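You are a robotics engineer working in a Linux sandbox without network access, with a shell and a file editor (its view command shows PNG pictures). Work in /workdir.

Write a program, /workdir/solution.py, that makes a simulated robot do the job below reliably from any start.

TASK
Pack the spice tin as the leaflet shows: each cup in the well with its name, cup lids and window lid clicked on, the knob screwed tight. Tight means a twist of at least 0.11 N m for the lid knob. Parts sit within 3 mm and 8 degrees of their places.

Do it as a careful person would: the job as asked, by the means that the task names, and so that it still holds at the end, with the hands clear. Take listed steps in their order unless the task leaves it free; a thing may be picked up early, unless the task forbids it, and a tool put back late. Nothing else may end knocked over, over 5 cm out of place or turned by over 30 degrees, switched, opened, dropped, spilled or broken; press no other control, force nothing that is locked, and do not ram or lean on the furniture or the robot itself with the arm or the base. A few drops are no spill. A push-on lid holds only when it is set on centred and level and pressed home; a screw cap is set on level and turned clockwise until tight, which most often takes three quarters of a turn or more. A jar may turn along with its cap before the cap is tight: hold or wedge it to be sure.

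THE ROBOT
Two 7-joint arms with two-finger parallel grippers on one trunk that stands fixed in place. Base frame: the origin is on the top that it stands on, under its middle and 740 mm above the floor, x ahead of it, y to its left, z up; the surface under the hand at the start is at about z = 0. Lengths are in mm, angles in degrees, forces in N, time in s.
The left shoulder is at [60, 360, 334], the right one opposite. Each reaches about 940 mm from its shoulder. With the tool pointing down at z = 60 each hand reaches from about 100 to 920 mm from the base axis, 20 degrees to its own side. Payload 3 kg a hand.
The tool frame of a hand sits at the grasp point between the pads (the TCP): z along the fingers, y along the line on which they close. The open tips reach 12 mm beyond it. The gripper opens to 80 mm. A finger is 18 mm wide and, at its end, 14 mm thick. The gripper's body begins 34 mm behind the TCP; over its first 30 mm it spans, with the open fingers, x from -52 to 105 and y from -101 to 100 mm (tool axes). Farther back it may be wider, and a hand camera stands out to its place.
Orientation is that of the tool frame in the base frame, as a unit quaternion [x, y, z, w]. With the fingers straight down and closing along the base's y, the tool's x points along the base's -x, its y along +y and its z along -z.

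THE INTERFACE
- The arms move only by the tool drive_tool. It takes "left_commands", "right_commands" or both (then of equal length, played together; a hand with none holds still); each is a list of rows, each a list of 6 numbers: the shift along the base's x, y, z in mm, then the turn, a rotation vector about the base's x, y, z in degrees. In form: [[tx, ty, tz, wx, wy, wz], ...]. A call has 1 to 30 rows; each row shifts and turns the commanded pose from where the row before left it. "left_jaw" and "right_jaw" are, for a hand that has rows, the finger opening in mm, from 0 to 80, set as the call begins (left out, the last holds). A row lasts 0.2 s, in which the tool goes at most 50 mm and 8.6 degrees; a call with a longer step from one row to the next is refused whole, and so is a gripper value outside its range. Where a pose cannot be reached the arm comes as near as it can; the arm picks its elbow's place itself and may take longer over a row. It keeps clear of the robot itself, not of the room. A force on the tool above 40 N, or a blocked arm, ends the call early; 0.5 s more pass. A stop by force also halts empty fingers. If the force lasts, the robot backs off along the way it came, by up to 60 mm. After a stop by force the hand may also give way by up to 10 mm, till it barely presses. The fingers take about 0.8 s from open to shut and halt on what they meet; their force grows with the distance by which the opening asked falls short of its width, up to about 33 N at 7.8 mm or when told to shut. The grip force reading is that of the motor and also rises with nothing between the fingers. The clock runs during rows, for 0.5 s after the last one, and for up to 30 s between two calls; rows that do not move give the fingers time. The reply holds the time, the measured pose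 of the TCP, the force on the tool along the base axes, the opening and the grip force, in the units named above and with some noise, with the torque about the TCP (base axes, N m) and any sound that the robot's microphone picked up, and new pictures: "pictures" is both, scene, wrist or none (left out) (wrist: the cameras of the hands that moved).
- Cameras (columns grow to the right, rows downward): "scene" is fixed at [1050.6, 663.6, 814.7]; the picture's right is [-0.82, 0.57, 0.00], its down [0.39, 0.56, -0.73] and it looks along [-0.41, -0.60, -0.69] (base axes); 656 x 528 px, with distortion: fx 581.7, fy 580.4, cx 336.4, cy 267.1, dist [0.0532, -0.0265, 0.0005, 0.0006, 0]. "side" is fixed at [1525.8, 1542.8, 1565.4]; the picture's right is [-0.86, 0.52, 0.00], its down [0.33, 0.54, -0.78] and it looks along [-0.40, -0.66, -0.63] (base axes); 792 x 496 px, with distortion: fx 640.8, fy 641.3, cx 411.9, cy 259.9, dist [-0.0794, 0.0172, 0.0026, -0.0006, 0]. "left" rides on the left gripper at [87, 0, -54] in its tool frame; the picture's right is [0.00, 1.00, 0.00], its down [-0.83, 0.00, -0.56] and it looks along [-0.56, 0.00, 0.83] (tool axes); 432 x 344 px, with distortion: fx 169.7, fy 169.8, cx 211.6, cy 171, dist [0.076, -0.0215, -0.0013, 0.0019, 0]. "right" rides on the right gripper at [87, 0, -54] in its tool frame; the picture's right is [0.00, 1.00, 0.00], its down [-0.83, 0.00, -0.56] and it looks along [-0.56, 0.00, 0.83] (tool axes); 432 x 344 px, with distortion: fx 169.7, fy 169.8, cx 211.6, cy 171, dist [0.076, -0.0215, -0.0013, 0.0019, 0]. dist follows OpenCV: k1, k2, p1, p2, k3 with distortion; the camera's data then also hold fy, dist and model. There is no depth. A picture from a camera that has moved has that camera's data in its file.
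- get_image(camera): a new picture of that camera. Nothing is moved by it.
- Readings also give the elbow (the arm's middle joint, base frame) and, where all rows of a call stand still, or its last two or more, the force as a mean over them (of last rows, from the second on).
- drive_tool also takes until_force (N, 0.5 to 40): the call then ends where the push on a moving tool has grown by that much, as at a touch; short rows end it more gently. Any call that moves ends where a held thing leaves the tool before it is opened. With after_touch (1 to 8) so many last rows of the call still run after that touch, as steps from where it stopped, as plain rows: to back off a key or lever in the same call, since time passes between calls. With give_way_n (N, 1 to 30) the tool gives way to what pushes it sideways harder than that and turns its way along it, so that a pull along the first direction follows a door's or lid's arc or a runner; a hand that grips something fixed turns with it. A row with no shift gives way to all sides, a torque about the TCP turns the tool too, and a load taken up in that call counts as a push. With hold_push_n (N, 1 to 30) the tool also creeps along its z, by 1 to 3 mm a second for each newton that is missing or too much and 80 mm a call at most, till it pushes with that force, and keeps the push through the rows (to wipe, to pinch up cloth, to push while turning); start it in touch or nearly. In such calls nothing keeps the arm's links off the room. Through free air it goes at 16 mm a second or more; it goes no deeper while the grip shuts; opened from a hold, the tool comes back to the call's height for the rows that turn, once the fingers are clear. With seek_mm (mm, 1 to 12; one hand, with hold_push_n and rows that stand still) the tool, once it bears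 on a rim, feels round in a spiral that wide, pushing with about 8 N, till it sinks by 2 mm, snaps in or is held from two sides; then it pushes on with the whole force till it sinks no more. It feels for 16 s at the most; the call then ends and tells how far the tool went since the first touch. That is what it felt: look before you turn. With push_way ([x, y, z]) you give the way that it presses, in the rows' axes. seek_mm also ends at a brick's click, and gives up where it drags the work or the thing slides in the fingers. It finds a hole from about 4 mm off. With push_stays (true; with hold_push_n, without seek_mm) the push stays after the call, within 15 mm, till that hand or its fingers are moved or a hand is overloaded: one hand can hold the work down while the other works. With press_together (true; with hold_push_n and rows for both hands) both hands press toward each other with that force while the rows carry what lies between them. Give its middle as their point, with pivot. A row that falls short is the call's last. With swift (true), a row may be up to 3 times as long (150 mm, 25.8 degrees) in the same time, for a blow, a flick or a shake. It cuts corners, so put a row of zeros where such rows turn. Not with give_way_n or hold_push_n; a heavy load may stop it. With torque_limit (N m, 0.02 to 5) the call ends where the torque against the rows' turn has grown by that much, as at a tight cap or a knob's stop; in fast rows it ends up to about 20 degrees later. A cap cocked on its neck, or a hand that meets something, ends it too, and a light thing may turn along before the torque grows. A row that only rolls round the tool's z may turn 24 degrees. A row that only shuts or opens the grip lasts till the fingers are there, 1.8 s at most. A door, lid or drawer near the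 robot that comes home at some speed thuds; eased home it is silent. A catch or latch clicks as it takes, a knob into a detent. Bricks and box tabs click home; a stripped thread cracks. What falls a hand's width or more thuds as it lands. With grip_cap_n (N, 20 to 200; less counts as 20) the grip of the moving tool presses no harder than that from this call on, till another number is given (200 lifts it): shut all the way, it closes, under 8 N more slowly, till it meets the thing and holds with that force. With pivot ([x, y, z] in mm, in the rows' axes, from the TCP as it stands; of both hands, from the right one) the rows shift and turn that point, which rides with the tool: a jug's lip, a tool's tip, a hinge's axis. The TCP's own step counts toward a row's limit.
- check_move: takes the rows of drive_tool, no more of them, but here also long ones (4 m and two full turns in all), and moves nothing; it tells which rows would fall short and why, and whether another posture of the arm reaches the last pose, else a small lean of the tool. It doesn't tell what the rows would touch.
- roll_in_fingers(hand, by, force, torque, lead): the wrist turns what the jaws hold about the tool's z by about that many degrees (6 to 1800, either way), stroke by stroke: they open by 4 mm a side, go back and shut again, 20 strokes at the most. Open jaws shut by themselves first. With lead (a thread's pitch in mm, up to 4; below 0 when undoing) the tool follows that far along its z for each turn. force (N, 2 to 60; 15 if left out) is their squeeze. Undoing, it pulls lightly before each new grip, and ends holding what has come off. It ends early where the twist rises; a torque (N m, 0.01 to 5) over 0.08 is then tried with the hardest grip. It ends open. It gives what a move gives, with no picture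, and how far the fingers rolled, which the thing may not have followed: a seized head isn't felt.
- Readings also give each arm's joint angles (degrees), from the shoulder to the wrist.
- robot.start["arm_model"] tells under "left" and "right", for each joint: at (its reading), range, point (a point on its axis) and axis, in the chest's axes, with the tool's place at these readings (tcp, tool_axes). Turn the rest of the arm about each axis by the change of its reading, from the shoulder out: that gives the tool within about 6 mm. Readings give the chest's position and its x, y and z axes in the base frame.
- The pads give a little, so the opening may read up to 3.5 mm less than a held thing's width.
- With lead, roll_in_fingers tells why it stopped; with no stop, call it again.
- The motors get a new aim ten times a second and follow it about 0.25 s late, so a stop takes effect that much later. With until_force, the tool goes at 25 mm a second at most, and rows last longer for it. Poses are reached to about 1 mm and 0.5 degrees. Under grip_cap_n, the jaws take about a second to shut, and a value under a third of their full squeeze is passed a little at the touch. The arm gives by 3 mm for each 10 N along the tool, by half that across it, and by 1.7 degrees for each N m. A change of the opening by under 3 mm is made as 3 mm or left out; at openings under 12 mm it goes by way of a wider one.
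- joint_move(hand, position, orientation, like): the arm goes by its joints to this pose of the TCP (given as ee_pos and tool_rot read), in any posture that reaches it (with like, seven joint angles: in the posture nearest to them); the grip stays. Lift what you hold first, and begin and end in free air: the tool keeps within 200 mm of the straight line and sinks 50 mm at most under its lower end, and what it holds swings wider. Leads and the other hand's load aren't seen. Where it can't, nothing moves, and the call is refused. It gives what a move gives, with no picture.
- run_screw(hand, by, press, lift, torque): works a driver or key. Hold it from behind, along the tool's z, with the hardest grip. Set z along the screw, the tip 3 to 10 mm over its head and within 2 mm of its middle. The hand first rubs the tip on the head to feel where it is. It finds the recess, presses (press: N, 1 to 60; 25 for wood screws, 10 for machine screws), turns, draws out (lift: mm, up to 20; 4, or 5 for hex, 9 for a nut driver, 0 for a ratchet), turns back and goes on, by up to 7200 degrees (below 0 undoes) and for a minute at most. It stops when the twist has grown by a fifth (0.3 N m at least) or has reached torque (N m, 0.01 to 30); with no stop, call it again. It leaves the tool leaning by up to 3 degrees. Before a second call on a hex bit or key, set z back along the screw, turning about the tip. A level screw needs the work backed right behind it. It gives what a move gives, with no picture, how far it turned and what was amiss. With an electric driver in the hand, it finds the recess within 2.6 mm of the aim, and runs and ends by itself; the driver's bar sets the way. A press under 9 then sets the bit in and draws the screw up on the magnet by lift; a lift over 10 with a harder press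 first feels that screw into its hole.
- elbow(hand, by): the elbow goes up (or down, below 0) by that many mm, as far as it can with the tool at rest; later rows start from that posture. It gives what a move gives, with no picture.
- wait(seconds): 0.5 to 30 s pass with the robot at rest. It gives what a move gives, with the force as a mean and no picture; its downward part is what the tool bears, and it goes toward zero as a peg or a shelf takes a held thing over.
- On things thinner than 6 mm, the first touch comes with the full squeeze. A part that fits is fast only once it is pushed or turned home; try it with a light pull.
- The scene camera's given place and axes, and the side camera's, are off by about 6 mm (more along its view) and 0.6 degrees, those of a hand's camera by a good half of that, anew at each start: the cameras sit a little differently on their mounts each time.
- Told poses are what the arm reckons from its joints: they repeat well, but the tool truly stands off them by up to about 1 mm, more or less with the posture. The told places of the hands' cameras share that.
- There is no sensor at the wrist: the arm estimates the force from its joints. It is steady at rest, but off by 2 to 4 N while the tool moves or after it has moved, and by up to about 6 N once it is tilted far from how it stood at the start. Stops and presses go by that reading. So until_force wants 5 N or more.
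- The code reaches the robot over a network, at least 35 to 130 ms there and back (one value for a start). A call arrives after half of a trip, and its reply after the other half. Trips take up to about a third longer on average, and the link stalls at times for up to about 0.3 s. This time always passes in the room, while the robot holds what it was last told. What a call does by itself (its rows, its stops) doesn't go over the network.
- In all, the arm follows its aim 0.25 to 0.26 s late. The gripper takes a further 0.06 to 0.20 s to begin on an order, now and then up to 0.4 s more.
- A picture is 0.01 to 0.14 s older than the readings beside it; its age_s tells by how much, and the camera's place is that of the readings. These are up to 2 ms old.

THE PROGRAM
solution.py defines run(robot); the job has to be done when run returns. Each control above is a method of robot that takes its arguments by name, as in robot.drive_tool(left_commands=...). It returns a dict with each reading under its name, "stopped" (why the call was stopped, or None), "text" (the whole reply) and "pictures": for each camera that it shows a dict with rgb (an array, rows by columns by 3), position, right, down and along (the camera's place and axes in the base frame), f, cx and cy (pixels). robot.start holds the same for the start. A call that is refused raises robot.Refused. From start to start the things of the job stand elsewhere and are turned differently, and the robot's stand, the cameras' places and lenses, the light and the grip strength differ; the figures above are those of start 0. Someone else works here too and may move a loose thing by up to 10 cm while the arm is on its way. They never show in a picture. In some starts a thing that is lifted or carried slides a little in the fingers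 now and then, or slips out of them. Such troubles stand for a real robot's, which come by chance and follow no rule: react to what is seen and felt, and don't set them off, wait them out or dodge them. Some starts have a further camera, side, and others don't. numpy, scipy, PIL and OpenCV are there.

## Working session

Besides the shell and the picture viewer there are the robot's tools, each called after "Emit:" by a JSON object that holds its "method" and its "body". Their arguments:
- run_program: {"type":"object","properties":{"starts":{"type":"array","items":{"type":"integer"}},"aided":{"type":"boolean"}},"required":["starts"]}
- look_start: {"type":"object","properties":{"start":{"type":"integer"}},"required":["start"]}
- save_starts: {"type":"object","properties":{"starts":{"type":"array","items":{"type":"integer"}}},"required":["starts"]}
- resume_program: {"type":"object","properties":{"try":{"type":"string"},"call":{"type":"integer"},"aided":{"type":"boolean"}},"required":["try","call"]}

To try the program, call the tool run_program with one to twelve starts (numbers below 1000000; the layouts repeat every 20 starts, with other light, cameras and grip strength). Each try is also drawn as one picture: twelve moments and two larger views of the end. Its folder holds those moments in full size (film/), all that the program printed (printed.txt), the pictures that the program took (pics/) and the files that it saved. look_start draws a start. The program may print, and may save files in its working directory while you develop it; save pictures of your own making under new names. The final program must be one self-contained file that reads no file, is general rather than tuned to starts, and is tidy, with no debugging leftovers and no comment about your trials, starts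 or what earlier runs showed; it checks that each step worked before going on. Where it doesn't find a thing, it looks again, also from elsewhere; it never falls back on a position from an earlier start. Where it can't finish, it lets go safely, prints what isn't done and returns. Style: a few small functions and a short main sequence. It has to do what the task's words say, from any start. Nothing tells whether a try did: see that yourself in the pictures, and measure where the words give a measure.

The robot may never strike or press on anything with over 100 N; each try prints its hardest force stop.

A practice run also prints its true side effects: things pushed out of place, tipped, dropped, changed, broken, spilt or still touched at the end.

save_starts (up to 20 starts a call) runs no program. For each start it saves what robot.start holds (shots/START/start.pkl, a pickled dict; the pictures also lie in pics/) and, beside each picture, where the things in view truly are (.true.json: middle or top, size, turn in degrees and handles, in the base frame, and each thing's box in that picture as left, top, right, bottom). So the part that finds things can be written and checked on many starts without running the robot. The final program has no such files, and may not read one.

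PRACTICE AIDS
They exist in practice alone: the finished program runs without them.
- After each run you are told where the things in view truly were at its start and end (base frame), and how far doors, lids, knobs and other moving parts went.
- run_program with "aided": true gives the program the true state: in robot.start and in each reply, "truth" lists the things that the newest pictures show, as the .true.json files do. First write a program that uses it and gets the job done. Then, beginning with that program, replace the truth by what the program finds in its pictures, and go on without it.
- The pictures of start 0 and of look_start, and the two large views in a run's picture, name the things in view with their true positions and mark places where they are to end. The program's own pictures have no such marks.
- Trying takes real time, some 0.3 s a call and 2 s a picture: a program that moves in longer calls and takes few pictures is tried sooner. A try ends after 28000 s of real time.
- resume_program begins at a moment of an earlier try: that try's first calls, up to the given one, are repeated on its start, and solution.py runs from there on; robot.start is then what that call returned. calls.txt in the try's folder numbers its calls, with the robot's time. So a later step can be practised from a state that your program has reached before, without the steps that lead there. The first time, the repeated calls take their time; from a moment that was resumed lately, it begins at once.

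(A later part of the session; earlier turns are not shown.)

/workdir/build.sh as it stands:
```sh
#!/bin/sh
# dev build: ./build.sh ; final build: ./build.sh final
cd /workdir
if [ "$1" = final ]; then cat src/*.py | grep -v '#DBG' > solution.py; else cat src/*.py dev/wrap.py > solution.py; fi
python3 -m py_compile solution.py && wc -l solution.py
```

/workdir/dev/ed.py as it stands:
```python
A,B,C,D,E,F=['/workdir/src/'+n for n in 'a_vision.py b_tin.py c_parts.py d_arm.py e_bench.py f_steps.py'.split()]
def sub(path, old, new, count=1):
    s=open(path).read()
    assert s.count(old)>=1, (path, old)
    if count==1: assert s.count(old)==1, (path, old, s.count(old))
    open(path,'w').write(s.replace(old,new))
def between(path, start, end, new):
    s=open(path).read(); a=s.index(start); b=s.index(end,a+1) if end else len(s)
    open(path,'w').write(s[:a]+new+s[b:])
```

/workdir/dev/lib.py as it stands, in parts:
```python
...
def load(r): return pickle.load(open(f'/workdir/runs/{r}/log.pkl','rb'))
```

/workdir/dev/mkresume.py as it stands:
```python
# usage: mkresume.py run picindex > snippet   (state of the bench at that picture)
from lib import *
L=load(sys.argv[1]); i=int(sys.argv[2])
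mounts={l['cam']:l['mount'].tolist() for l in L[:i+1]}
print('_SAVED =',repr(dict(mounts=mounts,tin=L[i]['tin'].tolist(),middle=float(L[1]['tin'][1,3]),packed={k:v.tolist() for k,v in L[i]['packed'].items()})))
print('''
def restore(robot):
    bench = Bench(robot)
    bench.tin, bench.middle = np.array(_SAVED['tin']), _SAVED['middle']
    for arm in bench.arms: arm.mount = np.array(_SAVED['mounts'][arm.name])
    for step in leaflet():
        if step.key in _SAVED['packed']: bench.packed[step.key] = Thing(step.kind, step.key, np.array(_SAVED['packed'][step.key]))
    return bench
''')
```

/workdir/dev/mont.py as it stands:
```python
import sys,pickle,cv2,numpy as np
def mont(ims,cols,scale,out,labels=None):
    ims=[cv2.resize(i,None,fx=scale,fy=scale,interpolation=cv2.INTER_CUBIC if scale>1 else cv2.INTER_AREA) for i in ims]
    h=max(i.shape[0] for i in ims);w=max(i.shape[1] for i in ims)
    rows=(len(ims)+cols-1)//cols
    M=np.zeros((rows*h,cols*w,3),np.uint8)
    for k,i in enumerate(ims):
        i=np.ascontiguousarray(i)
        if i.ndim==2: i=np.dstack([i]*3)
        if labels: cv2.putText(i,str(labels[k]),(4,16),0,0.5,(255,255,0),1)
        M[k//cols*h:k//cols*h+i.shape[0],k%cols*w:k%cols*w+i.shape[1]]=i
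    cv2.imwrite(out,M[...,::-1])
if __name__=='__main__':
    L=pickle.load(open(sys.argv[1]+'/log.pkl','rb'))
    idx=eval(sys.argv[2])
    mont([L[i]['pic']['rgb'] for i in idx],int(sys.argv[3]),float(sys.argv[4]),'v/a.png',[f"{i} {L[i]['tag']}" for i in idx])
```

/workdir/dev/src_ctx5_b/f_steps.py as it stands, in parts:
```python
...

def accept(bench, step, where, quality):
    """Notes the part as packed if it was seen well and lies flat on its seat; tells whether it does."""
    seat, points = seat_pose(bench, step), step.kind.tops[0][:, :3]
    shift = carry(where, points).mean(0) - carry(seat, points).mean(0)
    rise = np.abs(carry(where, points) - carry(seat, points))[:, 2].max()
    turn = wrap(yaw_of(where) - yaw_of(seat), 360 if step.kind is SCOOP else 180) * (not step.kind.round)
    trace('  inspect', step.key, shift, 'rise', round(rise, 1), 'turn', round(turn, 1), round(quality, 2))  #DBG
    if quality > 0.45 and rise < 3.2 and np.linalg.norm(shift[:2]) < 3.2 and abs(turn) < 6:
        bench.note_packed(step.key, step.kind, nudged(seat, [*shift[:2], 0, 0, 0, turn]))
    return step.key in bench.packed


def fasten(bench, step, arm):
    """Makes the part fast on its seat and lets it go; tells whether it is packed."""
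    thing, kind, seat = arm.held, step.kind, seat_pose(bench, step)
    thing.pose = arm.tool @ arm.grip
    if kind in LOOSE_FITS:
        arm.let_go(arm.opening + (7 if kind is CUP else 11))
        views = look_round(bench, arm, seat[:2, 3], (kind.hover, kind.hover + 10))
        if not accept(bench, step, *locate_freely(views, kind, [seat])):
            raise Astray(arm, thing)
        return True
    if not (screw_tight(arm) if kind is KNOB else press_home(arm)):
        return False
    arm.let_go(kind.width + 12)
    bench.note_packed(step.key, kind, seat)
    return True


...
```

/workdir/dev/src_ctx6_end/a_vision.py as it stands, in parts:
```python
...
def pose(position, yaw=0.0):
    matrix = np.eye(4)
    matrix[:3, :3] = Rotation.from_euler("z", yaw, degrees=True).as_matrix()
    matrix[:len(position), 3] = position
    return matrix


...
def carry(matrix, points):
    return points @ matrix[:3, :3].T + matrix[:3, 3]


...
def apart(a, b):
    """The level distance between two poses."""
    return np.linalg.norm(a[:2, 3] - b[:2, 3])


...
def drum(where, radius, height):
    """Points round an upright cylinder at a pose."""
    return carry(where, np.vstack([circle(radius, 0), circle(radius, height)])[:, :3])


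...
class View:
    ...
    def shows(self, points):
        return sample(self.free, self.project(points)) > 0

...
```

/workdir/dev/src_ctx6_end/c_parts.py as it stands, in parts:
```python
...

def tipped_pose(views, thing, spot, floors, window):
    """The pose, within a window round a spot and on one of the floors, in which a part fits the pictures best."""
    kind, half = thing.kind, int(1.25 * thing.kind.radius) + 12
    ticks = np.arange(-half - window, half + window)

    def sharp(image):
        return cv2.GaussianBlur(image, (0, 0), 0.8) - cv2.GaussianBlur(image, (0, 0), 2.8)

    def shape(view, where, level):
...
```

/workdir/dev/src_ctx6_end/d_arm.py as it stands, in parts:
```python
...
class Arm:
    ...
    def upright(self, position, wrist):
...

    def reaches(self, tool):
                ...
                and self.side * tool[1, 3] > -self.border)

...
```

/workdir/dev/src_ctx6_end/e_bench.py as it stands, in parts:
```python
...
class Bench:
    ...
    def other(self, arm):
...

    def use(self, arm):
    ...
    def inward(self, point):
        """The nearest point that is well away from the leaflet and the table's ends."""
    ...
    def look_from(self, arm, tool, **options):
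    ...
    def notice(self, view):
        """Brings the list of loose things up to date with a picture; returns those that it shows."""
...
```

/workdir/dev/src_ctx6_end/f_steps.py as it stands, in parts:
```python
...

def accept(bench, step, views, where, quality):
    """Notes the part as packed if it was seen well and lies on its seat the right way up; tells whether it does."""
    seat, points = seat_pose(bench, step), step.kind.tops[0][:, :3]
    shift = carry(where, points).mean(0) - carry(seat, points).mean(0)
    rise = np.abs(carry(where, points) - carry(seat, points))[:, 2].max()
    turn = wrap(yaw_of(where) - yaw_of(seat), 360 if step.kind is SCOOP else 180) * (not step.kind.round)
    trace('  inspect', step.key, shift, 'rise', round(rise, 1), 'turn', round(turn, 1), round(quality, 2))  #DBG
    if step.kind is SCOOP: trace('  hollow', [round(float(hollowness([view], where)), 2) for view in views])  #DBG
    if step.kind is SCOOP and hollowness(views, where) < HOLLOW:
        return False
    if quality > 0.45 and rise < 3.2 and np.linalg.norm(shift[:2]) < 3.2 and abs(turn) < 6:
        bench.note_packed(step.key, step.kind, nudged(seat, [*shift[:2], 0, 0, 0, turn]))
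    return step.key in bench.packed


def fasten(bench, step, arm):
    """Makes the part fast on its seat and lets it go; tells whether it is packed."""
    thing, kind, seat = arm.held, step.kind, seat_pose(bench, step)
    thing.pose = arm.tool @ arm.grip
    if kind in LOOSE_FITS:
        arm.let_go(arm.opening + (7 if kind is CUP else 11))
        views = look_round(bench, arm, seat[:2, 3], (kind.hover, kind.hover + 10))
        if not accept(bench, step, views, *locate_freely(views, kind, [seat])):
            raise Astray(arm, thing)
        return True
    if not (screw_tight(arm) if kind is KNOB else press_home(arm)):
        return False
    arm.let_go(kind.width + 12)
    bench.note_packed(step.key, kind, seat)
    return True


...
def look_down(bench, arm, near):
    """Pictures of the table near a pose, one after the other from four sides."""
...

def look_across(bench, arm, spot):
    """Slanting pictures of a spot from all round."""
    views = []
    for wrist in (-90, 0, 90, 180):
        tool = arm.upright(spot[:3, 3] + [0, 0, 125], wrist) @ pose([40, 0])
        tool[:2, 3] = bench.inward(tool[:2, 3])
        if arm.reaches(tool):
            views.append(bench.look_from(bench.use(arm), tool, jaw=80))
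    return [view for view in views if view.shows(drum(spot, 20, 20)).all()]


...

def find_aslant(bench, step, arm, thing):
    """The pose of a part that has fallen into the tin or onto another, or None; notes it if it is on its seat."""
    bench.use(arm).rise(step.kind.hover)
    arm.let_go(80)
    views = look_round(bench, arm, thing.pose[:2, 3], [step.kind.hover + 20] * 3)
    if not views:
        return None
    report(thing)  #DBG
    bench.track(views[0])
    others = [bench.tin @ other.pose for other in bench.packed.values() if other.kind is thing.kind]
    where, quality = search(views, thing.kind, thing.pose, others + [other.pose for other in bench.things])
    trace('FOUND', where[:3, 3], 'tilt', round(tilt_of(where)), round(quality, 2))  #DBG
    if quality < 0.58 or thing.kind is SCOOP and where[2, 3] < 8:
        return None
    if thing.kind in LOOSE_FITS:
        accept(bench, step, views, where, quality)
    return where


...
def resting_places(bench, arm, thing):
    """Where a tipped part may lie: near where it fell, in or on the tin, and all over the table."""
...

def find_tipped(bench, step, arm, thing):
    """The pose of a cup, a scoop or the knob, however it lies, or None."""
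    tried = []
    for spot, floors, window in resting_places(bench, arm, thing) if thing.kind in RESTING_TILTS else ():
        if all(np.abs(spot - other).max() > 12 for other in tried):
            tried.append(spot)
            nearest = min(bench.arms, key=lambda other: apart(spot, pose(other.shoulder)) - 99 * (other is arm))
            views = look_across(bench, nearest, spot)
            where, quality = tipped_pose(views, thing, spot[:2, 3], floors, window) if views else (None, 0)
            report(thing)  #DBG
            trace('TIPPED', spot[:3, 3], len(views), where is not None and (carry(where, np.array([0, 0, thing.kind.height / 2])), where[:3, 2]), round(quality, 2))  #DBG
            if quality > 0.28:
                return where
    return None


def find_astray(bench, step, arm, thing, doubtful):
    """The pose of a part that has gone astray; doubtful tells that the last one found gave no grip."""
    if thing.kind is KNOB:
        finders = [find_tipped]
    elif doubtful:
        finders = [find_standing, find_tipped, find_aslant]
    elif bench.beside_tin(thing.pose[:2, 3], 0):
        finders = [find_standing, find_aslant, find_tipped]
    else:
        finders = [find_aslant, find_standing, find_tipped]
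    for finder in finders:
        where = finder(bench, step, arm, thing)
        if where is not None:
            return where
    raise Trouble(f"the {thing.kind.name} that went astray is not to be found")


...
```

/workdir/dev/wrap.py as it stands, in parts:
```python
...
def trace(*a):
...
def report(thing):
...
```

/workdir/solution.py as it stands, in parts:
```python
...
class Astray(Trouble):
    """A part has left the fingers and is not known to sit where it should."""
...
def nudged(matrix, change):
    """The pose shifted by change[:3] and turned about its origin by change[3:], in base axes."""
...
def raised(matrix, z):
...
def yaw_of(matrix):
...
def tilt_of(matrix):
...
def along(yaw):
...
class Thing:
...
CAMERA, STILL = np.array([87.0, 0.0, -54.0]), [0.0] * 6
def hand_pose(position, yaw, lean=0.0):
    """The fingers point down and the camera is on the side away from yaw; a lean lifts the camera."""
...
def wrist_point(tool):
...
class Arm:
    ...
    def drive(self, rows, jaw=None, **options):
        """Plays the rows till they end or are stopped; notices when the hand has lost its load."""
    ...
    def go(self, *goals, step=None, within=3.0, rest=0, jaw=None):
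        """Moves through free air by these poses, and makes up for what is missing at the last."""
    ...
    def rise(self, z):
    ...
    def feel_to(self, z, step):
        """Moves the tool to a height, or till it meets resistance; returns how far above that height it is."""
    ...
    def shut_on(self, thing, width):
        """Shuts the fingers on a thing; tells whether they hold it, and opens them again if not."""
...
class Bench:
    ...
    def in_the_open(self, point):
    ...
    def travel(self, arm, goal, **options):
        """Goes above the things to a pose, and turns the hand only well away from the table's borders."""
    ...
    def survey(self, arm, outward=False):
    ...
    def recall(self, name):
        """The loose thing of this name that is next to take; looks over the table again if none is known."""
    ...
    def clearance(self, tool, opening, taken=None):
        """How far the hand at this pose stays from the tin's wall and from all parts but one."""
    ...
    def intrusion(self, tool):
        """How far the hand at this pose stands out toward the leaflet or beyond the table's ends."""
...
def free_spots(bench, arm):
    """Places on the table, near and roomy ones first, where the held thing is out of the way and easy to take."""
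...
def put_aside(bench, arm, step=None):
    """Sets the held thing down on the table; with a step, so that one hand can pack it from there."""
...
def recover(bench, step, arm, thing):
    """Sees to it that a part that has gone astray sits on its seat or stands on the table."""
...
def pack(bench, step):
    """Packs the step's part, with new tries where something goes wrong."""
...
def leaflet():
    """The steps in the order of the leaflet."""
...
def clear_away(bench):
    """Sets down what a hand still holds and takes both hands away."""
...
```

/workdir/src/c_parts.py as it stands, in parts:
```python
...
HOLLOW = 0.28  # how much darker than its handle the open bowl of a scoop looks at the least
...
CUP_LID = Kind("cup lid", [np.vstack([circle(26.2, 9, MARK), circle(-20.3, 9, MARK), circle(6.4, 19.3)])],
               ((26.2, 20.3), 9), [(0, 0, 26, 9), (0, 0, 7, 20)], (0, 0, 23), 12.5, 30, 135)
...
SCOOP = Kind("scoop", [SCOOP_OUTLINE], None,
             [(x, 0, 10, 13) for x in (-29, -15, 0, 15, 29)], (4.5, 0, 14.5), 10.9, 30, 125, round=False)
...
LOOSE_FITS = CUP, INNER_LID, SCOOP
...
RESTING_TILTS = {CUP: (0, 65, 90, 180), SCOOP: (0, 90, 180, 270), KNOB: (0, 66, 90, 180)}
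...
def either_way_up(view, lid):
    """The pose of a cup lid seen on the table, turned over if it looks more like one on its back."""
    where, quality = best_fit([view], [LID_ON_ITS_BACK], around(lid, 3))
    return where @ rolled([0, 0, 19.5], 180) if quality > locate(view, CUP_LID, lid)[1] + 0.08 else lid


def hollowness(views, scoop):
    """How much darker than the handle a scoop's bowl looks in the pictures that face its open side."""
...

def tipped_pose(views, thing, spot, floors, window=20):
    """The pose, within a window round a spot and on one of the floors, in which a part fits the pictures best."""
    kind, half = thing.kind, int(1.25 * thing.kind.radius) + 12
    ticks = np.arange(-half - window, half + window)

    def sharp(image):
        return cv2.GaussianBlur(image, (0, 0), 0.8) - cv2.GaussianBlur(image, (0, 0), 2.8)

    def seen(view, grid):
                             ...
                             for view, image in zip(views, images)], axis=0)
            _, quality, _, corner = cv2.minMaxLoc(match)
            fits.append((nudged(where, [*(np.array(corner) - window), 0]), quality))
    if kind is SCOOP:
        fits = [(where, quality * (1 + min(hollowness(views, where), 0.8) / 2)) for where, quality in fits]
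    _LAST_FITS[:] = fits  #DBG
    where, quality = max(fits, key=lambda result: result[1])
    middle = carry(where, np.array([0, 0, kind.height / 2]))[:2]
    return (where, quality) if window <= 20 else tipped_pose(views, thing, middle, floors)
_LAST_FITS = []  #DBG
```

View /workdir/dev/m1.png

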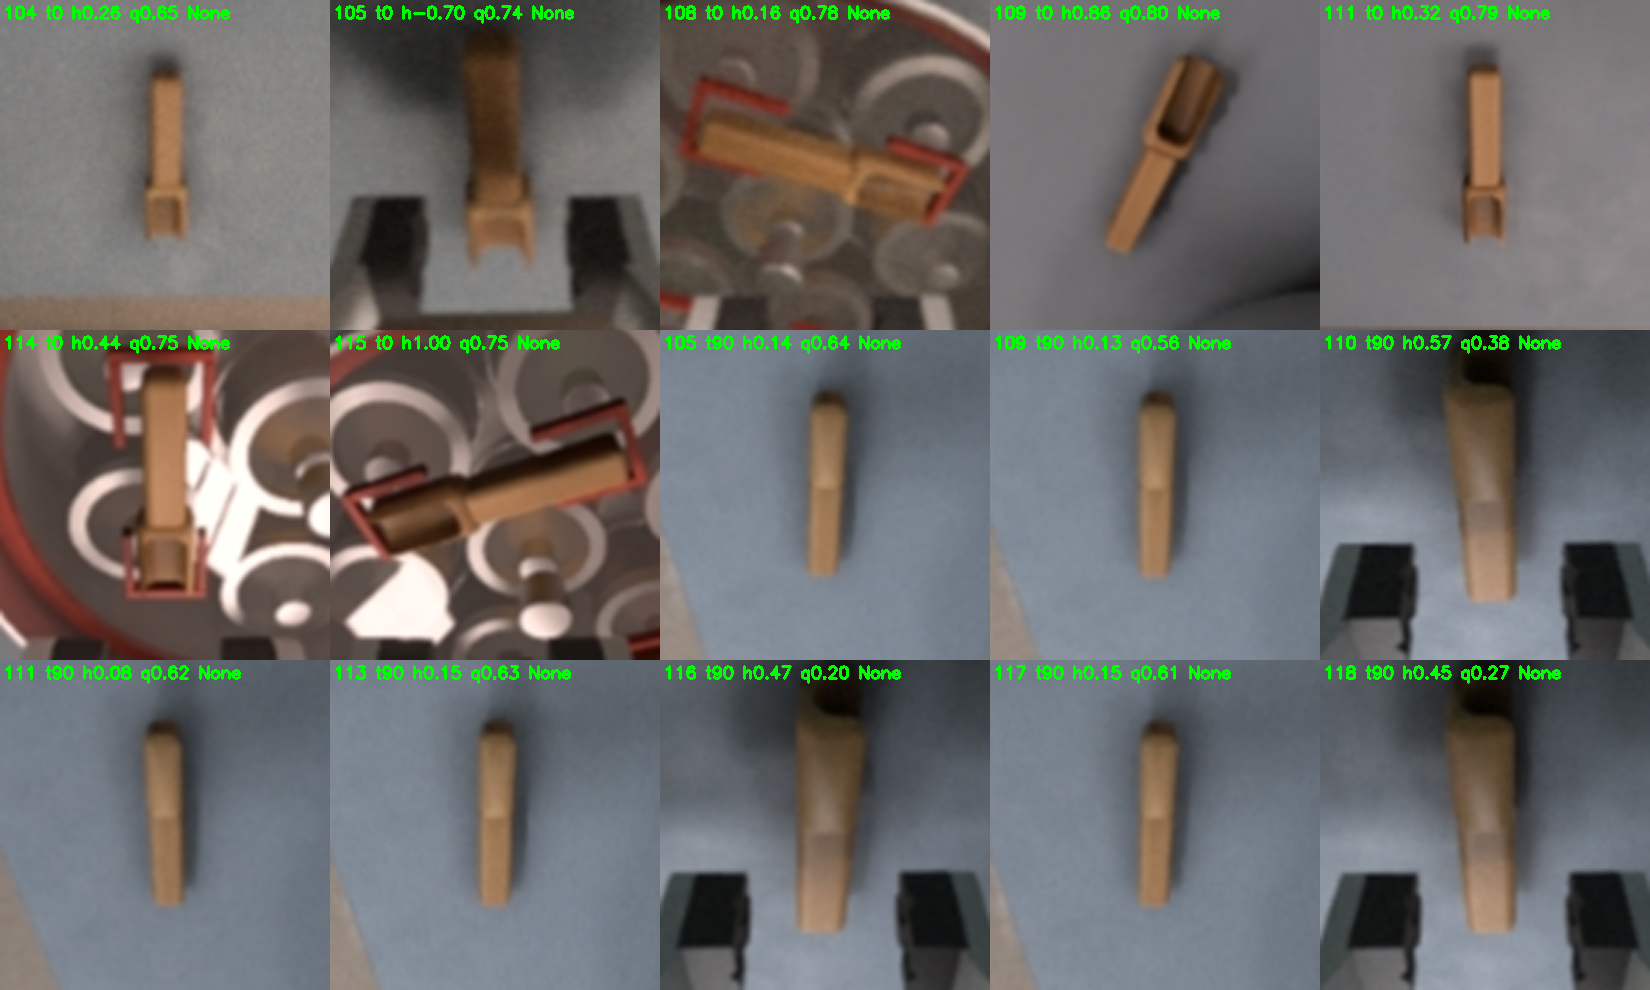

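```bash
cd /workdir && for r in runs/040_* runs/025_* runs/022_*; do echo -n "$r: "; grep -A1 "take scoop" $r/trace.txt | grep width | awk '{printf "%s ", $NF}'; grep "inspect.*scoop" $r/trace.txt | sed 's/.*rise/rise/' | tr '\n' '|'; echo; done; grep -n "scoop\|SLIP\|hold" runs/040_start50/trace.txt | tail -32 | cut -c1-220
```

```text
runs/040_start46: 
runs/040_start47: 11.0 11.2 rise 4.7 turn -2.8 0.77|rise 1.6 turn 1.0 0.74|rise 1.1 turn -0.4 0.81|
runs/040_start48: 11.2 11.2 rise 1.9 turn 0.3 0.81|rise 1.2 turn 0.8 0.72|
runs/040_start49: 11.2 11.2 11.2 rise 2.6 turn -0.9 0.7|rise 1.0 turn 1.2 0.76|
runs/040_start50: 16.8 11.0 11.0 75.1 11.9 12.2 rise 1.2 turn -0.6 0.83|rise 1.8 turn 2.3 0.64|
runs/040_start51: 11.2 11.2 11.2 rise 1.2 turn 0.3 0.67|rise 2.1 turn 0.3 0.66|
runs/040_start52: 11.2 11.2 11.2 11.2 rise 1.1 turn -1.1 0.65|rise 1.4 turn -0.1 0.64|
runs/040_start53: 11.1 11.1 rise 0.9 turn 0.7 0.83|rise 2.0 turn 0.2 0.61|
runs/025_start40: 11.3 11.2 11.2 rise 1.4 turn 0.6 0.76|rise 1.3 turn 0.2 0.72|
runs/025_start41: 11.0 11.0 11.0 rise 2.1 turn -0.6 0.76|rise 0.5 turn -0.1 0.74|
runs/025_start42: 11.1 11.1 rise 0.9 turn 0.3 0.8|rise 1.3 turn 0.0 0.81|
runs/025_start43: 11.2 11.2 11.2 11.2 11.2 11.2 11.2 rise 4.4 turn 0.7 0.78|rise 6.3 turn 1.4 0.81|rise 1.4 turn 0.3 0.79|rise 1.4 turn 0.4 0.75|
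runs/025_start44: 10.9 10.9 11.2 rise 0.9 turn -0.2 0.87|rise 0.2 turn -0.8 0.79|
runs/025_start45: 
runs/022_start34: 11.2 11.2 11.2 11.2 rise 2.2 turn -0.6 0.69|rise 2.3 turn -1.4 0.76|
runs/022_start35: 11.1 11.1 11.1 11.1 rise 2.3 turn 0.0 0.81|rise 0.6 turn -0.0 0.77|
runs/022_start36: 
runs/022_start37: 11.1 11.1 rise 1.8 turn -1.1 0.77|rise 1.0 turn -1.5 0.76|
runs/022_start38: 11.0 11.0 11.0 rise 1.6 turn -0.7 0.71|rise 0.9 turn 0.2 0.76|
runs/022_start39: 
204:[538 p90 789s]   hold [0.5 0.1 0.3] tilt 0.7 0.79
209:[553 p93 811s]  fetch first scoop right yaw 82 plain False [657.5  17.1] [(array([656.9,  18. ]), 0.85)]
211:[558 p94 818s]   take scoop [657.8  22.1  17. ] short 0.4 [657.6  22.4  17.4]
213:[564 p95 831s]  fetch first scoop left yaw -114 plain False [657.1  17.6] [(array([657.4,  16.8]), 0.84)]
215:[569 p96 837s]   take scoop [659.5  32.   14.5] short -0.2 [659.7  31.8  14.3]
218:[578 p97 850s]  fetch first scoop left yaw -95 plain True [680.   71.2] [(array([681.4,  68.4]), 0.81)]
220:[586 p98 859s]   take scoop [681.8  73.   14.5] short 0.2 [681.2  72.5  14.7]
222:[592 p99 868s]   hold [-0.8  0.   0.3] tilt 0.4 0.64
227:[605 p101 885s]   inspect first scoop [ 0.8  0.9 -0. ] rise 1.2 turn -0.6 0.83
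228:[608 p102 893s]  fetch second scoop right yaw -15 plain False [ 658.8 -133.4] [(array([ 658.3, -132.6]), 0.72)]
230:[616 p103 902s]   take scoop [ 658.9 -133.1   17. ] short -0.3 [ 659.5 -133.3   16.7]
233:[620 p103 914s] SLIP scoop [ 702.8 -229.4   32.8] 
234:[623 p104 918s] FELL [('spice scoop', [708.0, -211.0, 9.0], 90, [-3.0, 20.0])] tin [504.3 -88.2]
235:[625 p105 921s]  fetch second scoop right yaw 83 plain True [ 709.4 -211.3] [(array([ 707.2, -211. ]), 0.76)]
237:[631 p107 929s]  fetch second scoop right yaw 79 plain True [ 707.2 -211. ] [(array([ 708.2, -210.8]), 0.74)]
239:[637 p109 936s]  fetch second scoop right yaw 83 plain True [ 708.2 -210.8] [(array([ 707.4, -210.9]), 0.74)]
241:[643 p111 944s]  fetch second scoop right yaw 80 plain True [ 707.4 -210.9] [(array([ 708.3, -211.2]), 0.74)]
243:[649 p113 951s]  fetch second scoop right yaw 82 plain True [ 708.3 -211.2] [(array([ 707.1, -211. ]), 0.76)]
245:[655 p115 959s]  fetch second scoop right yaw 80 plain True [ 707.1 -211. ] [(array([ 708.3, -211.1]), 0.72)]
247:[661 p117 966s]  fetch second scoop right yaw 84 plain True [ 708.3 -211.1] [(array([ 707.2, -211.2]), 0.75)]
249:[667 p119 974s]  fetch second scoop right yaw 80 plain True [ 707.2 -211.2] [(array([ 708.5, -211.7]), 0.72)]
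251:[673 p121 982s]  fetch second scoop right yaw 82 plain True [ 708.5 -211.7] [(array([ 707.4, -210.8]), 0.76)]
253:[679 p123 990s]  fetch second scoop right yaw 54 plain False [ 707.4 -210.8] [(array([ 710.1, -211.1]), 0.69)]
254:[681 p124 995s]  fetch second scoop right yaw -84 plain False [ 710.1 -211.1] [(array([ 708.5, -214.2]), 0.72)]
256:[686 p125 1002s]   take scoop [ 710.8 -196.3   14.5] short 0.3 [ 711.2 -195.9   14.8]
259:[694 p126 1019s]  fetch second scoop right yaw -255 plain True [ 700.  -228.8] [(array([ 700.5, -228.6]), 0.72)]
261:[701 p127 1027s]   take scoop [ 699.6 -225.4   14.5] short 0.0 [ 699.9 -224.9   14.5]
263:[707 p128 1038s]   hold [ 1.4  0.  -0.1] tilt 0.3 0.51
268:[720 p130 1054s]   inspect second scoop [2.2 0.5 0.4] rise 1.8 turn 2.3 0.64
273:[733 p132 1072s] SLIP window lid [518.9 162.8  83.4] 
279:[747 p136 1092s]   hold [-0.5  0.2 -0.2] tilt 0.6 0.83
295:[784 p141 1146s]   hold [ 0.3 -0.   0.4] tilt 0.7 0.96
```

```bash
cd /workdir/dev && cat > e1.py <<'EOF'
from ed import *
sub(F,'''def accept(bench, step, views, where, quality):
    """Notes the part as packed if it was seen well and lies on its seat the right way up; tells whether it does."""''',
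'''def accept(bench, step, where, quality):
    """Notes the part as packed if it was seen well and lies on its seat; tells whether it does."""''')
sub(F,'''    if step.kind is SCOOP: trace('  hollow', [round(float(hollowness([view], where)), 2) for view in views])  #DBG
    if step.kind is SCOOP and hollowness(views, where) < HOLLOW:
        return False
''','')
sub(F,"accept(bench, step, views, *locate_freely","accept(bench, step, *locate_freely")
sub(F,'''    if thing.kind in LOOSE_FITS:
        accept(bench, step, views, where, quality)
''','''    if thing.kind is SCOOP: trace('  hollow', [round(float(hollowness([view], where)), 2) for view in views])  #DBG
    if thing.kind in LOOSE_FITS and (thing.kind is not SCOOP or hollowness(views, where) > HOLLOW):
        accept(bench, step, where, quality)
''')
between(F,'def look_across(','def find_aslant(','''def examine(bench, arm, thing, spot, floors=(0,), window=20):
    """Looks at a spot aslant from all round; returns the pose in which the part rests there, or None."""
    arm = min(bench.arms, key=lambda other: apart(spot, pose(other.shoulder)) - 99 * (other is arm))
    views = []
    for wrist in (-90, 0, 90, 180):
        tool = arm.upright(spot[:3, 3] + [0, 0, 125], wrist) @ pose([40, 0])
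        tool[:2, 3] = bench.inward(tool[:2, 3])
        if arm.reaches(tool):
            views.append(bench.look_from(bench.use(arm), tool, jaw=80))
    views = [view for view in views if view.shows(drum(spot, 20, 20)).all()]
    where, quality = tipped_pose(views, thing, spot[:2, 3], floors, window) if views else (None, 0)
    report(thing)  #DBG
    trace('TIPPED', spot[:3, 3], len(views), where is not None and (carry(where, np.array([0, 0, thing.kind.height / 2])), where[:3, 2]), round(quality, 2))  #DBG
    return where if quality > 0.28 else None


def find_standing(bench, step, arm, thing):
    """The pose of a fallen part that looks as if it stood on the table, or None."""
    known = [other for other in bench.things if other.name == thing.name]
    for view in look_down(bench, arm, thing.pose):
        report(thing)  #DBG
        for new in bench.notice(view):
            if new.name == thing.name and all(apart(new.pose, other.pose) > 15 for other in known):
                bench.things.remove(new)
                if thing.kind is SCOOP:
                    return examine(bench, arm, thing, new.pose)
                return either_way_up(view, new.pose) if thing.kind is CUP_LID else new.pose
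    return None


''')
between(F,'def find_tipped(','def find_astray(','''def find_tipped(bench, step, arm, thing):
    """The pose of a cup, a scoop or the knob, however it lies, or None."""
    tried = []
    for spot, floors, window in resting_places(bench, arm, thing) if thing.kind in RESTING_TILTS else ():
        if all(np.abs(spot - other).max() > 12 for other in tried):
            tried.append(spot)
            if (where := examine(bench, arm, thing, spot, floors, window)) is not None:
                return where
    return None


''')
sub(C,"[1] + 0.08 else lid","[1] + 0.03 else lid")
sub(C,"def tipped_pose(views, thing, spot, floors, window=20):","def tipped_pose(views, thing, spot, floors, window):")
sub(C,"tipped_pose(views, thing, middle, floors)","tipped_pose(views, thing, middle, floors, 20)")
EOF
python3 e1.py; cd ..; ./build.sh; python3 - <<'EOF'
import sys; sys.path.insert(0,'dev')
from lib import *
for r,ps in (('040_start46',(42,43)),('040_start50',(103,104)),('042_start46',(11,21,40)),('041_start46',(35,))):
    L=load(r)
    for p in ps: print(r,p,L[p]['n'],L[p]['cam'],list(L[p]['packed']),L[p]['held'])
EOF
grep -n "SLIP" -B3 -A2 runs/040_start46/trace.txt | cut -c1-200
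```

```text
1766 solution.py
040_start46 42 157 right ['turmeric', 'chilli', 'mint', 'cumin'] None
040_start46 43 167 right ['turmeric', 'chilli', 'mint', 'cumin'] None
040_start50 103 611 right ['turmeric', 'chilli', 'mint', 'cumin', 'salt', 'mustard', 'rock salt', 'turmeric lid', 'chilli lid', 'mint lid', 'cumin lid', 'salt lid', 'mustard lid', 'rock salt lid', 'inner lid', 'first scoop'] None
040_start50 104 623 right ['turmeric', 'chilli', 'mint', 'cumin', 'salt', 'mustard', 'rock salt', 'turmeric lid', 'chilli lid', 'mint lid', 'cumin lid', 'salt lid', 'mustard lid', 'rock salt lid', 'inner lid', 'first scoop'] None
042_start46 11 33 left [] None
042_start46 21 77 right [] None
042_start46 40 151 right [] None
041_start46 35 140 right [] None
42-[157 p42 261s]   second [-0.5 -0.1] 0.0 0.77
43-[162 p42 266s]   take salt [ 698.1 -175.3   40.5] short 0.0 [ 698.3 -175.6   40.5]
44-[163 p42 268s]   width 51.0
45:[164 p42 270s] SLIP salt [ 698.5 -175.3   86.2] 
46-[167 p43 273s] FELL [('salt cup', [701.0, -183.0, 31.0], 65, [-8.0, 69.0])] tin [505.4 -83.4]
47-[169 p44 277s] FELL [('salt cup', [701.0, -183.0, 31.0], 65, [-8.0, 69.0])] tin [505.4 -83.4]
```

```bash
cd /workdir && cat > dev/restest.py <<'EOF'

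def _run(robot):
    bench = restore(robot); steps = {s.key: s for s in leaflet()}
    for arm in bench.arms:
        if arm.tool[2, 3] < 130: arm.rise(135)
    for arm in bench.arms[::-1]: bench.survey(arm)
    for key, xy, hand, dopack in _CASES:
        step = steps[key]
        bench.things = [t for t in bench.things if apart(t.pose, pose(xy)) > 22]
        arm, thing = getattr(bench, hand), Thing(step.kind, step.wanted, pose([*xy, 20]))
        bench.tried = []
        for _ in range(3):
            try:
                recover(bench, step, arm, thing); trace('RECOVERED', key, bench.things[-1].pose[:3, 3]); break
            except Astray as e: arm, thing = e.arm, e.thing
            except Trouble as t:
                trace('TROUBLE', t); break
        if dopack:
            try: pack(bench, step)
            except Trouble as t: trace('TROUBLE', t)
    clear_away(bench)
EOF
cat > dev/mktest.sh <<'EOF'
#!/bin/sh
# mktest.sh run picindex cases
cd /workdir && ./build.sh && python3 dev/mkresume.py $1 $2 >> solution.py && echo "_CASES = $3" >> solution.py && cat dev/restest.py >> solution.py && python3 -m py_compile solution.py
EOF
chmod +x dev/mktest.sh; dev/mktest.sh 040_start46 43 "[('salt',(698,-175),'right',True)]"
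```

```text
1766 solution.py
```

Emit:
{"method": "resume_program", "body": {"try": "040_start46", "call": 167, "aided": true}}

```text
start 46: the program ran to its end; ended at 375 s after 59 calls; force stops 0; side effects: none; picture: runs/043_start46/film.png
truly, at the start (base frame, mm): spice tin middle [506.0, -84.0, 41.0], turned 86.0 degrees; turmeric cup middle [688.0, -381.0, 18.0], turned 64.0 degrees; chilli cup middle [682.0, -596.0, 18.0], turned -18.0 degrees; mint cup middle [732.0, -282.0, 18.0], turned 92.0 degrees; cumin cup middle [703.0, -99.0, 18.0], turned 166.0 degrees; salt cup middle [698.0, -175.0, 18.0], turned 90.0 degrees; mustard cup middle [726.0, -487.0, 18.0], turned -175.0 degrees; rock salt cup middle [461.0, -516.0, 18.0], turned -115.0 degrees; inner lid middle [509.0, -351.0, 10.0], turned 92.0 degrees; spice scoop middle [660.0, -261.0, 7.0], turned 75.0 degrees; spice scoop middle [651.0, 27.0, 7.0], turned 91.0 degrees; cup lid middle [714.0, -9.0, 10.0], turned 119.0 degrees; cup lid middle [725.0, 85.0, 10.0], turned -50.0 degrees; cup lid middle [675.0, 170.0, 10.0], turned 88.0 degrees; cup lid middle [709.0, 251.0, 10.0], turned 80.0 degrees; cup lid middle [573.0, 413.0, 10.0], turned -69.0 degrees
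truly, at the end (base frame, mm): spice tin middle [495.0, -70.0, 41.0], turned 95.0 degrees; turmeric cup middle [494.0, -70.0, 22.0], turned 141.0 degrees; chilli cup middle [491.0, -5.0, 22.0], turned 77.0 degrees; mint cup middle [720.0, -315.0, 18.0], turned 94.0 degrees; cumin cup middle [704.0, -59.0, 18.0], turned -164.0 degrees; salt cup middle [500.0, -136.0, 22.0], turned 165.0 degrees; mustard cup middle [726.0, -487.0, 18.0], turned -175.0 degrees; rock salt cup middle [461.0, -516.0, 18.0], turned -115.0 degrees; inner lid middle [509.0, -351.0, 10.0], turned 92.0 degrees; spice scoop middle [660.0, -261.0, 7.0], turned 75.0 degrees; spice scoop middle [651.0, 27.0, 7.0], turned 91.0 degrees; cup lid middle [720.0, 11.0, 10.0], turned 131.0 degrees; cup lid middle [725.0, 85.0, 10.0], turned -50.0 degrees; cup lid middle [675.0, 170.0, 10.0], turned 88.0 degrees; cup lid middle [709.0, 251.0, 10.0], turned 80.0 degrees; cup lid middle [573.0, 413.0, 10.0], turned -69.0 degrees
[24 p10 316s] FELL [('salt cup', [692.0, -174.0, 18.0], 0, [0.0, 36.0])] tin [505.4 -83.4]
[24 p10 316s] RECOVERED salt [ 692.1 -174.1    0. ]
[59 p18 375s] END 5
```

```bash
cd /workdir && cut -c1-330 runs/043_start46/trace.txt; head -5 runs/043_start46/calls.txt | cut -c1-200
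```

```text
[10 p4 288s] survey [('inner lid', array([ 509., -352.]), 0.87), ('mint', array([ 722., -315.]), 0.87), ('mustard', array([ 728., -487.]), 0.86), ('cumin', array([706., -59.]), 0.83), ('cup lid', array([721.,  12.]), 0.83), ('salt', array([ 694., -173.]), 0.76), ('scoop', array([652.,  28.]), 0.76), ('scoop', array([ 662., -262.
[21 p9 309s] survey [('cup lid', array([463., 351.]), 0.93), ('cup lid', array([573., 410.]), 0.93), ('cup lid', array([723.,  84.]), 0.89), ('cup lid', array([675., 167.]), 0.89), ('inner lid', array([ 509., -352.]), 0.87), ('mint', array([ 722., -315.]), 0.87), ('window lid', array([519., 160.]), 0.86), ('mustard', array([ 728
[24 p10 316s] FELL [('salt cup', [692.0, -174.0, 18.0], 0, [0.0, 36.0])] tin [505.4 -83.4]
[24 p10 316s] RECOVERED salt [ 692.1 -174.1    0. ]
[26 p11 319s]  fetch salt right yaw 20 plain True [ 692.1 -174.1] [(array([ 692.1, -174.3]), 0.9)]
[29 p12 323s]   second [-0.9 -0.3] 0.0 0.77
[33 p12 328s]   take salt [ 691.2 -174.6   40.5] short 0.0 [ 691.5 -174.6   40.5]
[34 p12 329s]   width 51.0
[39 p13 338s]   hold [-0.9  0.   1.4] tilt 0.7 0.64
[39 p13 338s]   track [495.9 -70.5] 103.1 0.51 first 0.15 18.7
[41 p14 344s]   hold [-0.4 -0.1  1.2] tilt 0.5 0.86
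[41 p14 344s]   track [495.1 -69.5] 93.8 0.48 first 0.28 0.8
[43 p15 352s]   hold [-0.5  0.   0.5] tilt 0.2 0.72
[43 p15 352s]   track [495.7 -69.6] 93.9 0.6 first 0.6 0.0
[45 p16 354s]   hold [-1.1  0.   0.2] tilt 0.9 0.67
[45 p16 354s]   track [496.  -70.5] 94.3 0.54 first 0.54 0.0
[51 p16 363s]   entry [-0.8  0.2 11.4]
[52 p16 364s]   set [ 500.7 -134.5   42.6] gap 0.7 [ 500.1 -134.2   50.2] 1.0 
[58 p18 372s]   inspect salt [-0.3  0.6  0.4] rise 0.8 turn 0.0 0.9
[59 p18 375s] END 5 
1 2.3 s drive_tool
2 5.1 s drive_tool
3 5.2 s get_image
4 7.3 s drive_tool
5 9.9 s drive_tool
```

```bash
cd /workdir && cat > dev/tiptest.py <<'EOF'

# ======== injected tipping (development only)
import random as _rnd
_fetch = fetch
def _drop(bench, arm, xy, lean, z):
    arm.rise(150)
    for shift in (0, 1):
        options = [hand_pose([*xy, z], yaw, lean) for yaw in range(0, 360, 15)]
        options = [t for t in options if arm.reaches(t) and bench.in_the_open(wrist_point(t)) and bench.intrusion(t) < 10 and bench.clearance(t, 70) > 6
                   and 330 < np.linalg.norm(wrist_point(t) - arm.shoulder) < 700 and -70 < arm.wrist(t) < 160]
        if options: break
        xy = free_spots(bench, arm)[0][:2, 3]
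    tool = min(options, key=arm.strain)
    bench.travel(arm, raised(tool, 170)); arm.go(tool, step=10)
    thing, arm.held = arm.held, None
    thing.pose = pose([*arm.tool[:2, 3], 20])
    arm.drive([STILL] * 4, jaw=min(80, arm.opening + 20))
    trace('INJECT', thing.name, arm.tool[:3, 3], lean)
    arm.rise(170); arm.go(raised(arm.upright([*xy, 0], 20), 170))
    raise Astray(arm, thing)

def _special(bench, step, tools, opening, width):
    thing = bench.recall(step.wanted)
    arm = bench.use(bench.left if thing.pose[1, 3] > 0 else bench.right)
    thing = [o for o in bench.notice(bench.look_from(arm, arm.upright([*thing.pose[:2, 3], 125], 0), jaw=80)) if o.name == thing.name and apart(o.pose, thing.pose) < 15][0]
    ok = [t for t in tools(thing) if arm.reaches(t) and bench.clearance(t, opening, thing) > 2 and bench.intrusion(t) < 10 and (tilt_of(t) < 5 or bench.in_the_open(wrist_point(t)))]
    tool = min(ok, key=arm.strain)
    bench.travel(arm, tool, jaw=opening); arm.go(nudged(tool, [0, 0, 40]), step=14, within=0.7); arm.feel_to(tool[2, 3], step=3.5)
    arm.grip = np.linalg.inv(arm.tool) @ thing.pose
    assert arm.shut_on(thing, width)
    bench.things.remove(thing)
    return arm

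def fetch(bench, step):
    if step.key not in _TIPS: return _fetch(bench, step)
    lean, z, here = _TIPS.pop(step.key)
    try:
        if step.kind is SCOOP:
            arm = _special(bench, step, lambda t: [hand_pose([*t.pose[:2, 3], 14.5], yaw_of(t.pose) + a) for a in (90, 270)], 80, 75)
        elif step.kind is CUP_LID:
            arm = _special(bench, step, lambda t: [nudged(hand_pose([*t.pose[:2, 3], 16], a, -30), [*(6.5 * along(a + 180)), 0]) for a in range(0, 360, 15)], 70, 52)
        else:
            arm = _fetch(bench, step)
        _drop(bench, arm, arm.tool[:2, 3].copy() if here else free_spots(bench, arm)[0][:2, 3], lean, z)
    except (ValueError, IndexError, AssertionError) as e:
        trace('NOINJECT', step.key, repr(e))
        for arm in bench.arms:
            if arm.held: put_aside(bench, arm, step)
        return _fetch(bench, step)

_TIPS = {'turmeric': (80, 78, True), 'mint': (75, 75, True), 'salt': (80, 55, False), 'mustard': (68, 75, True), 'mint lid': (92, 80, True), 'salt lid': (92, 70, False),
         'first scoop': (80, 50, True), 'second scoop': (-60, 75, False), 'knob': (80, 60, False)}
EOF
./build.sh && cat dev/tiptest.py >> solution.py && python3 -m py_compile solution.py
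```

```text
1766 solution.py
```

Emit:
{"method": "run_program", "body": {"starts": [54,55], "aided": true}}

```text
start 54: the program ran to its end; ended at 276 s after 125 calls; force stops 0; side effects: none; picture: runs/044_start54/film.png
truly, at the start (base frame, mm): spice tin middle [491.0, 3.0, 41.0], turned 87.0 degrees; turmeric cup middle [680.0, -237.0, 18.0], turned 64.0 degrees; chilli cup middle [562.0, -474.0, 18.0], turned -172.0 degrees; mint cup middle [710.0, -160.0, 18.0], turned 90.0 degrees; cumin cup middle [714.0, 6.0, 18.0], turned 107.0 degrees; salt cup middle [702.0, -79.0, 18.0], turned -7.0 degrees; mustard cup middle [714.0, -388.0, 18.0], turned -154.0 degrees; rock salt cup middle [408.0, -400.0, 18.0], turned -90.0 degrees; inner lid middle [520.0, -235.0, 10.0], turned 90.0 degrees; spice scoop middle [644.0, -117.0, 7.0], turned 90.0 degrees; spice scoop middle [652.0, 283.0, 7.0], turned -70.0 degrees; cup lid middle [706.0, 93.0, 10.0], turned 78.0 degrees; cup lid middle [699.0, 195.0, 10.0], turned -90.0 degrees; cup lid middle [574.0, 490.0, 10.0], turned 161.0 degrees; cup lid middle [711.0, 416.0, 10.0], turned 41.0 degrees; cup lid middle [429.0, 539.0, 10.0], turned -54.0 degrees
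truly, at the end (base frame, mm): spice tin middle [492.0, 3.0, 41.0], turned 87.0 degrees; turmeric cup middle [663.0, -226.0, 18.0], turned -63.0 degrees; chilli cup middle [562.0, -474.0, 18.0], turned -172.0 degrees; mint cup middle [710.0, -160.0, 18.0], turned 90.0 degrees; cumin cup middle [714.0, 6.0, 18.0], turned 107.0 degrees; salt cup middle [702.0, -79.0, 18.0], turned -7.0 degrees; mustard cup middle [714.0, -388.0, 18.0], turned -154.0 degrees; rock salt cup middle [408.0, -400.0, 18.0], turned -90.0 degrees; inner lid middle [520.0, -235.0, 10.0], turned 90.0 degrees; spice scoop middle [644.0, -117.0, 7.0], turned 90.0 degrees; spice scoop middle [652.0, 283.0, 7.0], turned -70.0 degrees; cup lid middle [706.0, 93.0, 10.0], turned 78.0 degrees; cup lid middle [699.0, 195.0, 10.0], turned -90.0 degrees; cup lid middle [574.0, 490.0, 10.0], turned 161.0 degrees; cup lid middle [711.0, 416.0, 10.0], turned 41.0 degrees; cup lid middle [429.0, 539.0, 10.0], turned -54.0 degrees
[58 p22 115s] INJECT turmeric [ 681.2 -236.5   79.7] 80
[62 p23 122s] FELL [('turmeric cup', [663.0, -226.0, 18.0], 180, [0.0, 36.0])] tin [491.6   2.4]
[64 p24 127s] FELL [('turmeric cup', [663.0, -226.0, 18.0], 180, [0.0, 36.0])] tin [491.6   2.4]
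[66 p25 132s] FELL [('turmeric cup', [663.0, -226.0, 18.0], 180, [0.0, 36.0])] tin [491.6   2.4]
[69 p26 141s] FELL [('turmeric cup', [663.0, -226.0, 18.0], 180, [0.0, 36.0])] tin [491.6   2.4]
[76 p29 151s] FELL [('turmeric cup', [663.0, -226.0, 18.0], 180, [0.0, 36.0])] tin [491.6   2.4]
[76 p29 151s] FOUND [ 677.1 -241.7   21.8] tilt 6 0.1
[93 p37 206s] FELL [('turmeric cup', [663.0, -226.0, 18.0], 180, [0.0, 36.0])] tin [491.6   2.4]
[93 p37 206s] TIPPED [491.6   2.4   0. ] 4 (array([485.6,   6.4,  30.2]), array([0.9, 0.5, 0. ])) 0.11
Stopped: the cup that went astray is not to be found.
Not done: turmeric, chilli, mint, cumin, salt, mustard, rock salt, turmeric lid, chilli lid, mint lid, cumin lid, salt lid, mustard lid, rock salt lid, inner lid, first scoop, second scoop, window lid, knob
[125 p51 276s] END 0

start 55: the program ran to its end; ended at 374 s after 197 calls; force stops 0; side effects: none; picture: runs/044_start55/film.png
truly, at the start (base frame, mm): spice tin middle [504.0, -101.0, 41.0], turned 93.0 degrees; turmeric cup middle [703.0, -330.0, 18.0], turned 88.0 degrees; chilli cup middle [676.0, -526.0, 18.0], turned -30.0 degrees; mint cup middle [712.0, -248.0, 18.0], turned 96.0 degrees; cumin cup middle [726.0, -87.0, 18.0], turned -157.0 degrees; salt cup middle [711.0, -173.0, 18.0], turned 89.0 degrees; mustard cup middle [696.0, -417.0, 18.0], turned -169.0 degrees; rock salt cup middle [540.0, -533.0, 18.0], turned -99.0 degrees; inner lid middle [497.0, -375.0, 10.0], turned 2.0 degrees; spice scoop middle [655.0, -202.0, 7.0], turned 95.0 degrees; spice scoop middle [664.0, 23.0, 7.0], turned 94.0 degrees; cup lid middle [729.0, -5.0, 10.0], turned 82.0 degrees; cup lid middle [695.0, 140.0, 10.0], turned -112.0 degrees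; cup lid middle [698.0, 242.0, 10.0], turned 41.0 degrees; cup lid middle [728.0, 332.0, 10.0], turned -82.0 degrees; cup lid middle [647.0, 456.0, 10.0], turned 165.0 degrees
truly, at the end (base frame, mm): spice tin middle [504.0, -101.0, 41.0], turned 93.0 degrees; turmeric cup middle [504.0, -101.0, 22.0], turned 60.0 degrees; chilli cup middle [502.0, -35.0, 22.0], turned 53.0 degrees; mint cup middle [700.0, -270.0, 18.0], turned -136.0 degrees; cumin cup middle [726.0, -87.0, 18.0], turned -157.0 degrees; salt cup middle [711.0, -173.0, 18.0], turned 89.0 degrees; mustard cup middle [696.0, -417.0, 18.0], turned -169.0 degrees; rock salt cup middle [540.0, -533.0, 18.0], turned -99.0 degrees; inner lid middle [497.0, -375.0, 10.0], turned 2.0 degrees; spice scoop middle [655.0, -202.0, 7.0], turned 95.0 degrees; spice scoop middle [664.0, 23.0, 7.0], turned 94.0 degrees; cup lid middle [729.0, -5.0, 10.0], turned 82.0 degrees; cup lid middle [695.0, 140.0, 10.0], turned -112.0 degrees; cup lid middle [698.0, 242.0, 10.0], turned 41.0 degrees; cup lid middle [728.0, 332.0, 10.0], turned -82.0 degrees; cup lid middle [647.0, 456.0, 10.0], turned 165.0 degrees
[59 p22 106s] NOINJECT turmeric ValueError('min() iterable argument is empty')
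[130 p34 214s] INJECT mint [ 699.9 -302.2   74. ] 75
[134 p35 220s] FELL [('mint cup', [700.0, -270.0, 18.0], 180, [0.0, 36.0])] tin [ 503.6 -100.9]
[136 p36 224s] FELL [('mint cup', [700.0, -270.0, 18.0], 180, [0.0, 36.0])] tin [ 503.6 -100.9]
[138 p37 229s] FELL [('mint cup', [700.0, -270.0, 18.0], 180, [0.0, 36.0])] tin [ 503.6 -100.9]
[141 p38 238s] FELL [('mint cup', [700.0, -270.0, 18.0], 180, [0.0, 36.0])] tin [ 503.6 -100.9]
[148 p41 248s] FELL [('mint cup', [700.0, -270.0, 18.0], 180, [0.0, 36.0])] tin [ 503.6 -100.9]
[148 p41 248s] FOUND [ 697.6 -304.2   21.7] tilt 5 0.12
[165 p49 305s] FELL [('mint cup', [700.0, -270.0, 18.0], 180, [0.0, 36.0])] tin [ 503.6 -100.9]
[165 p49 305s] TIPPED [ 503.6 -100.9    0. ] 4 (array([ 525.6, -141.9,   46.2]), array([0.9, 0.4, 0. ])) 0.09
Stopped: the cup that went astray is not to be found.
Not done: mint, cumin, salt, mustard, rock salt, turmeric lid, chilli lid, mint lid, cumin lid, salt lid, mustard lid, rock salt lid, inner lid, first scoop, second scoop, window lid, knob
[197 p63 374s] END 2
```

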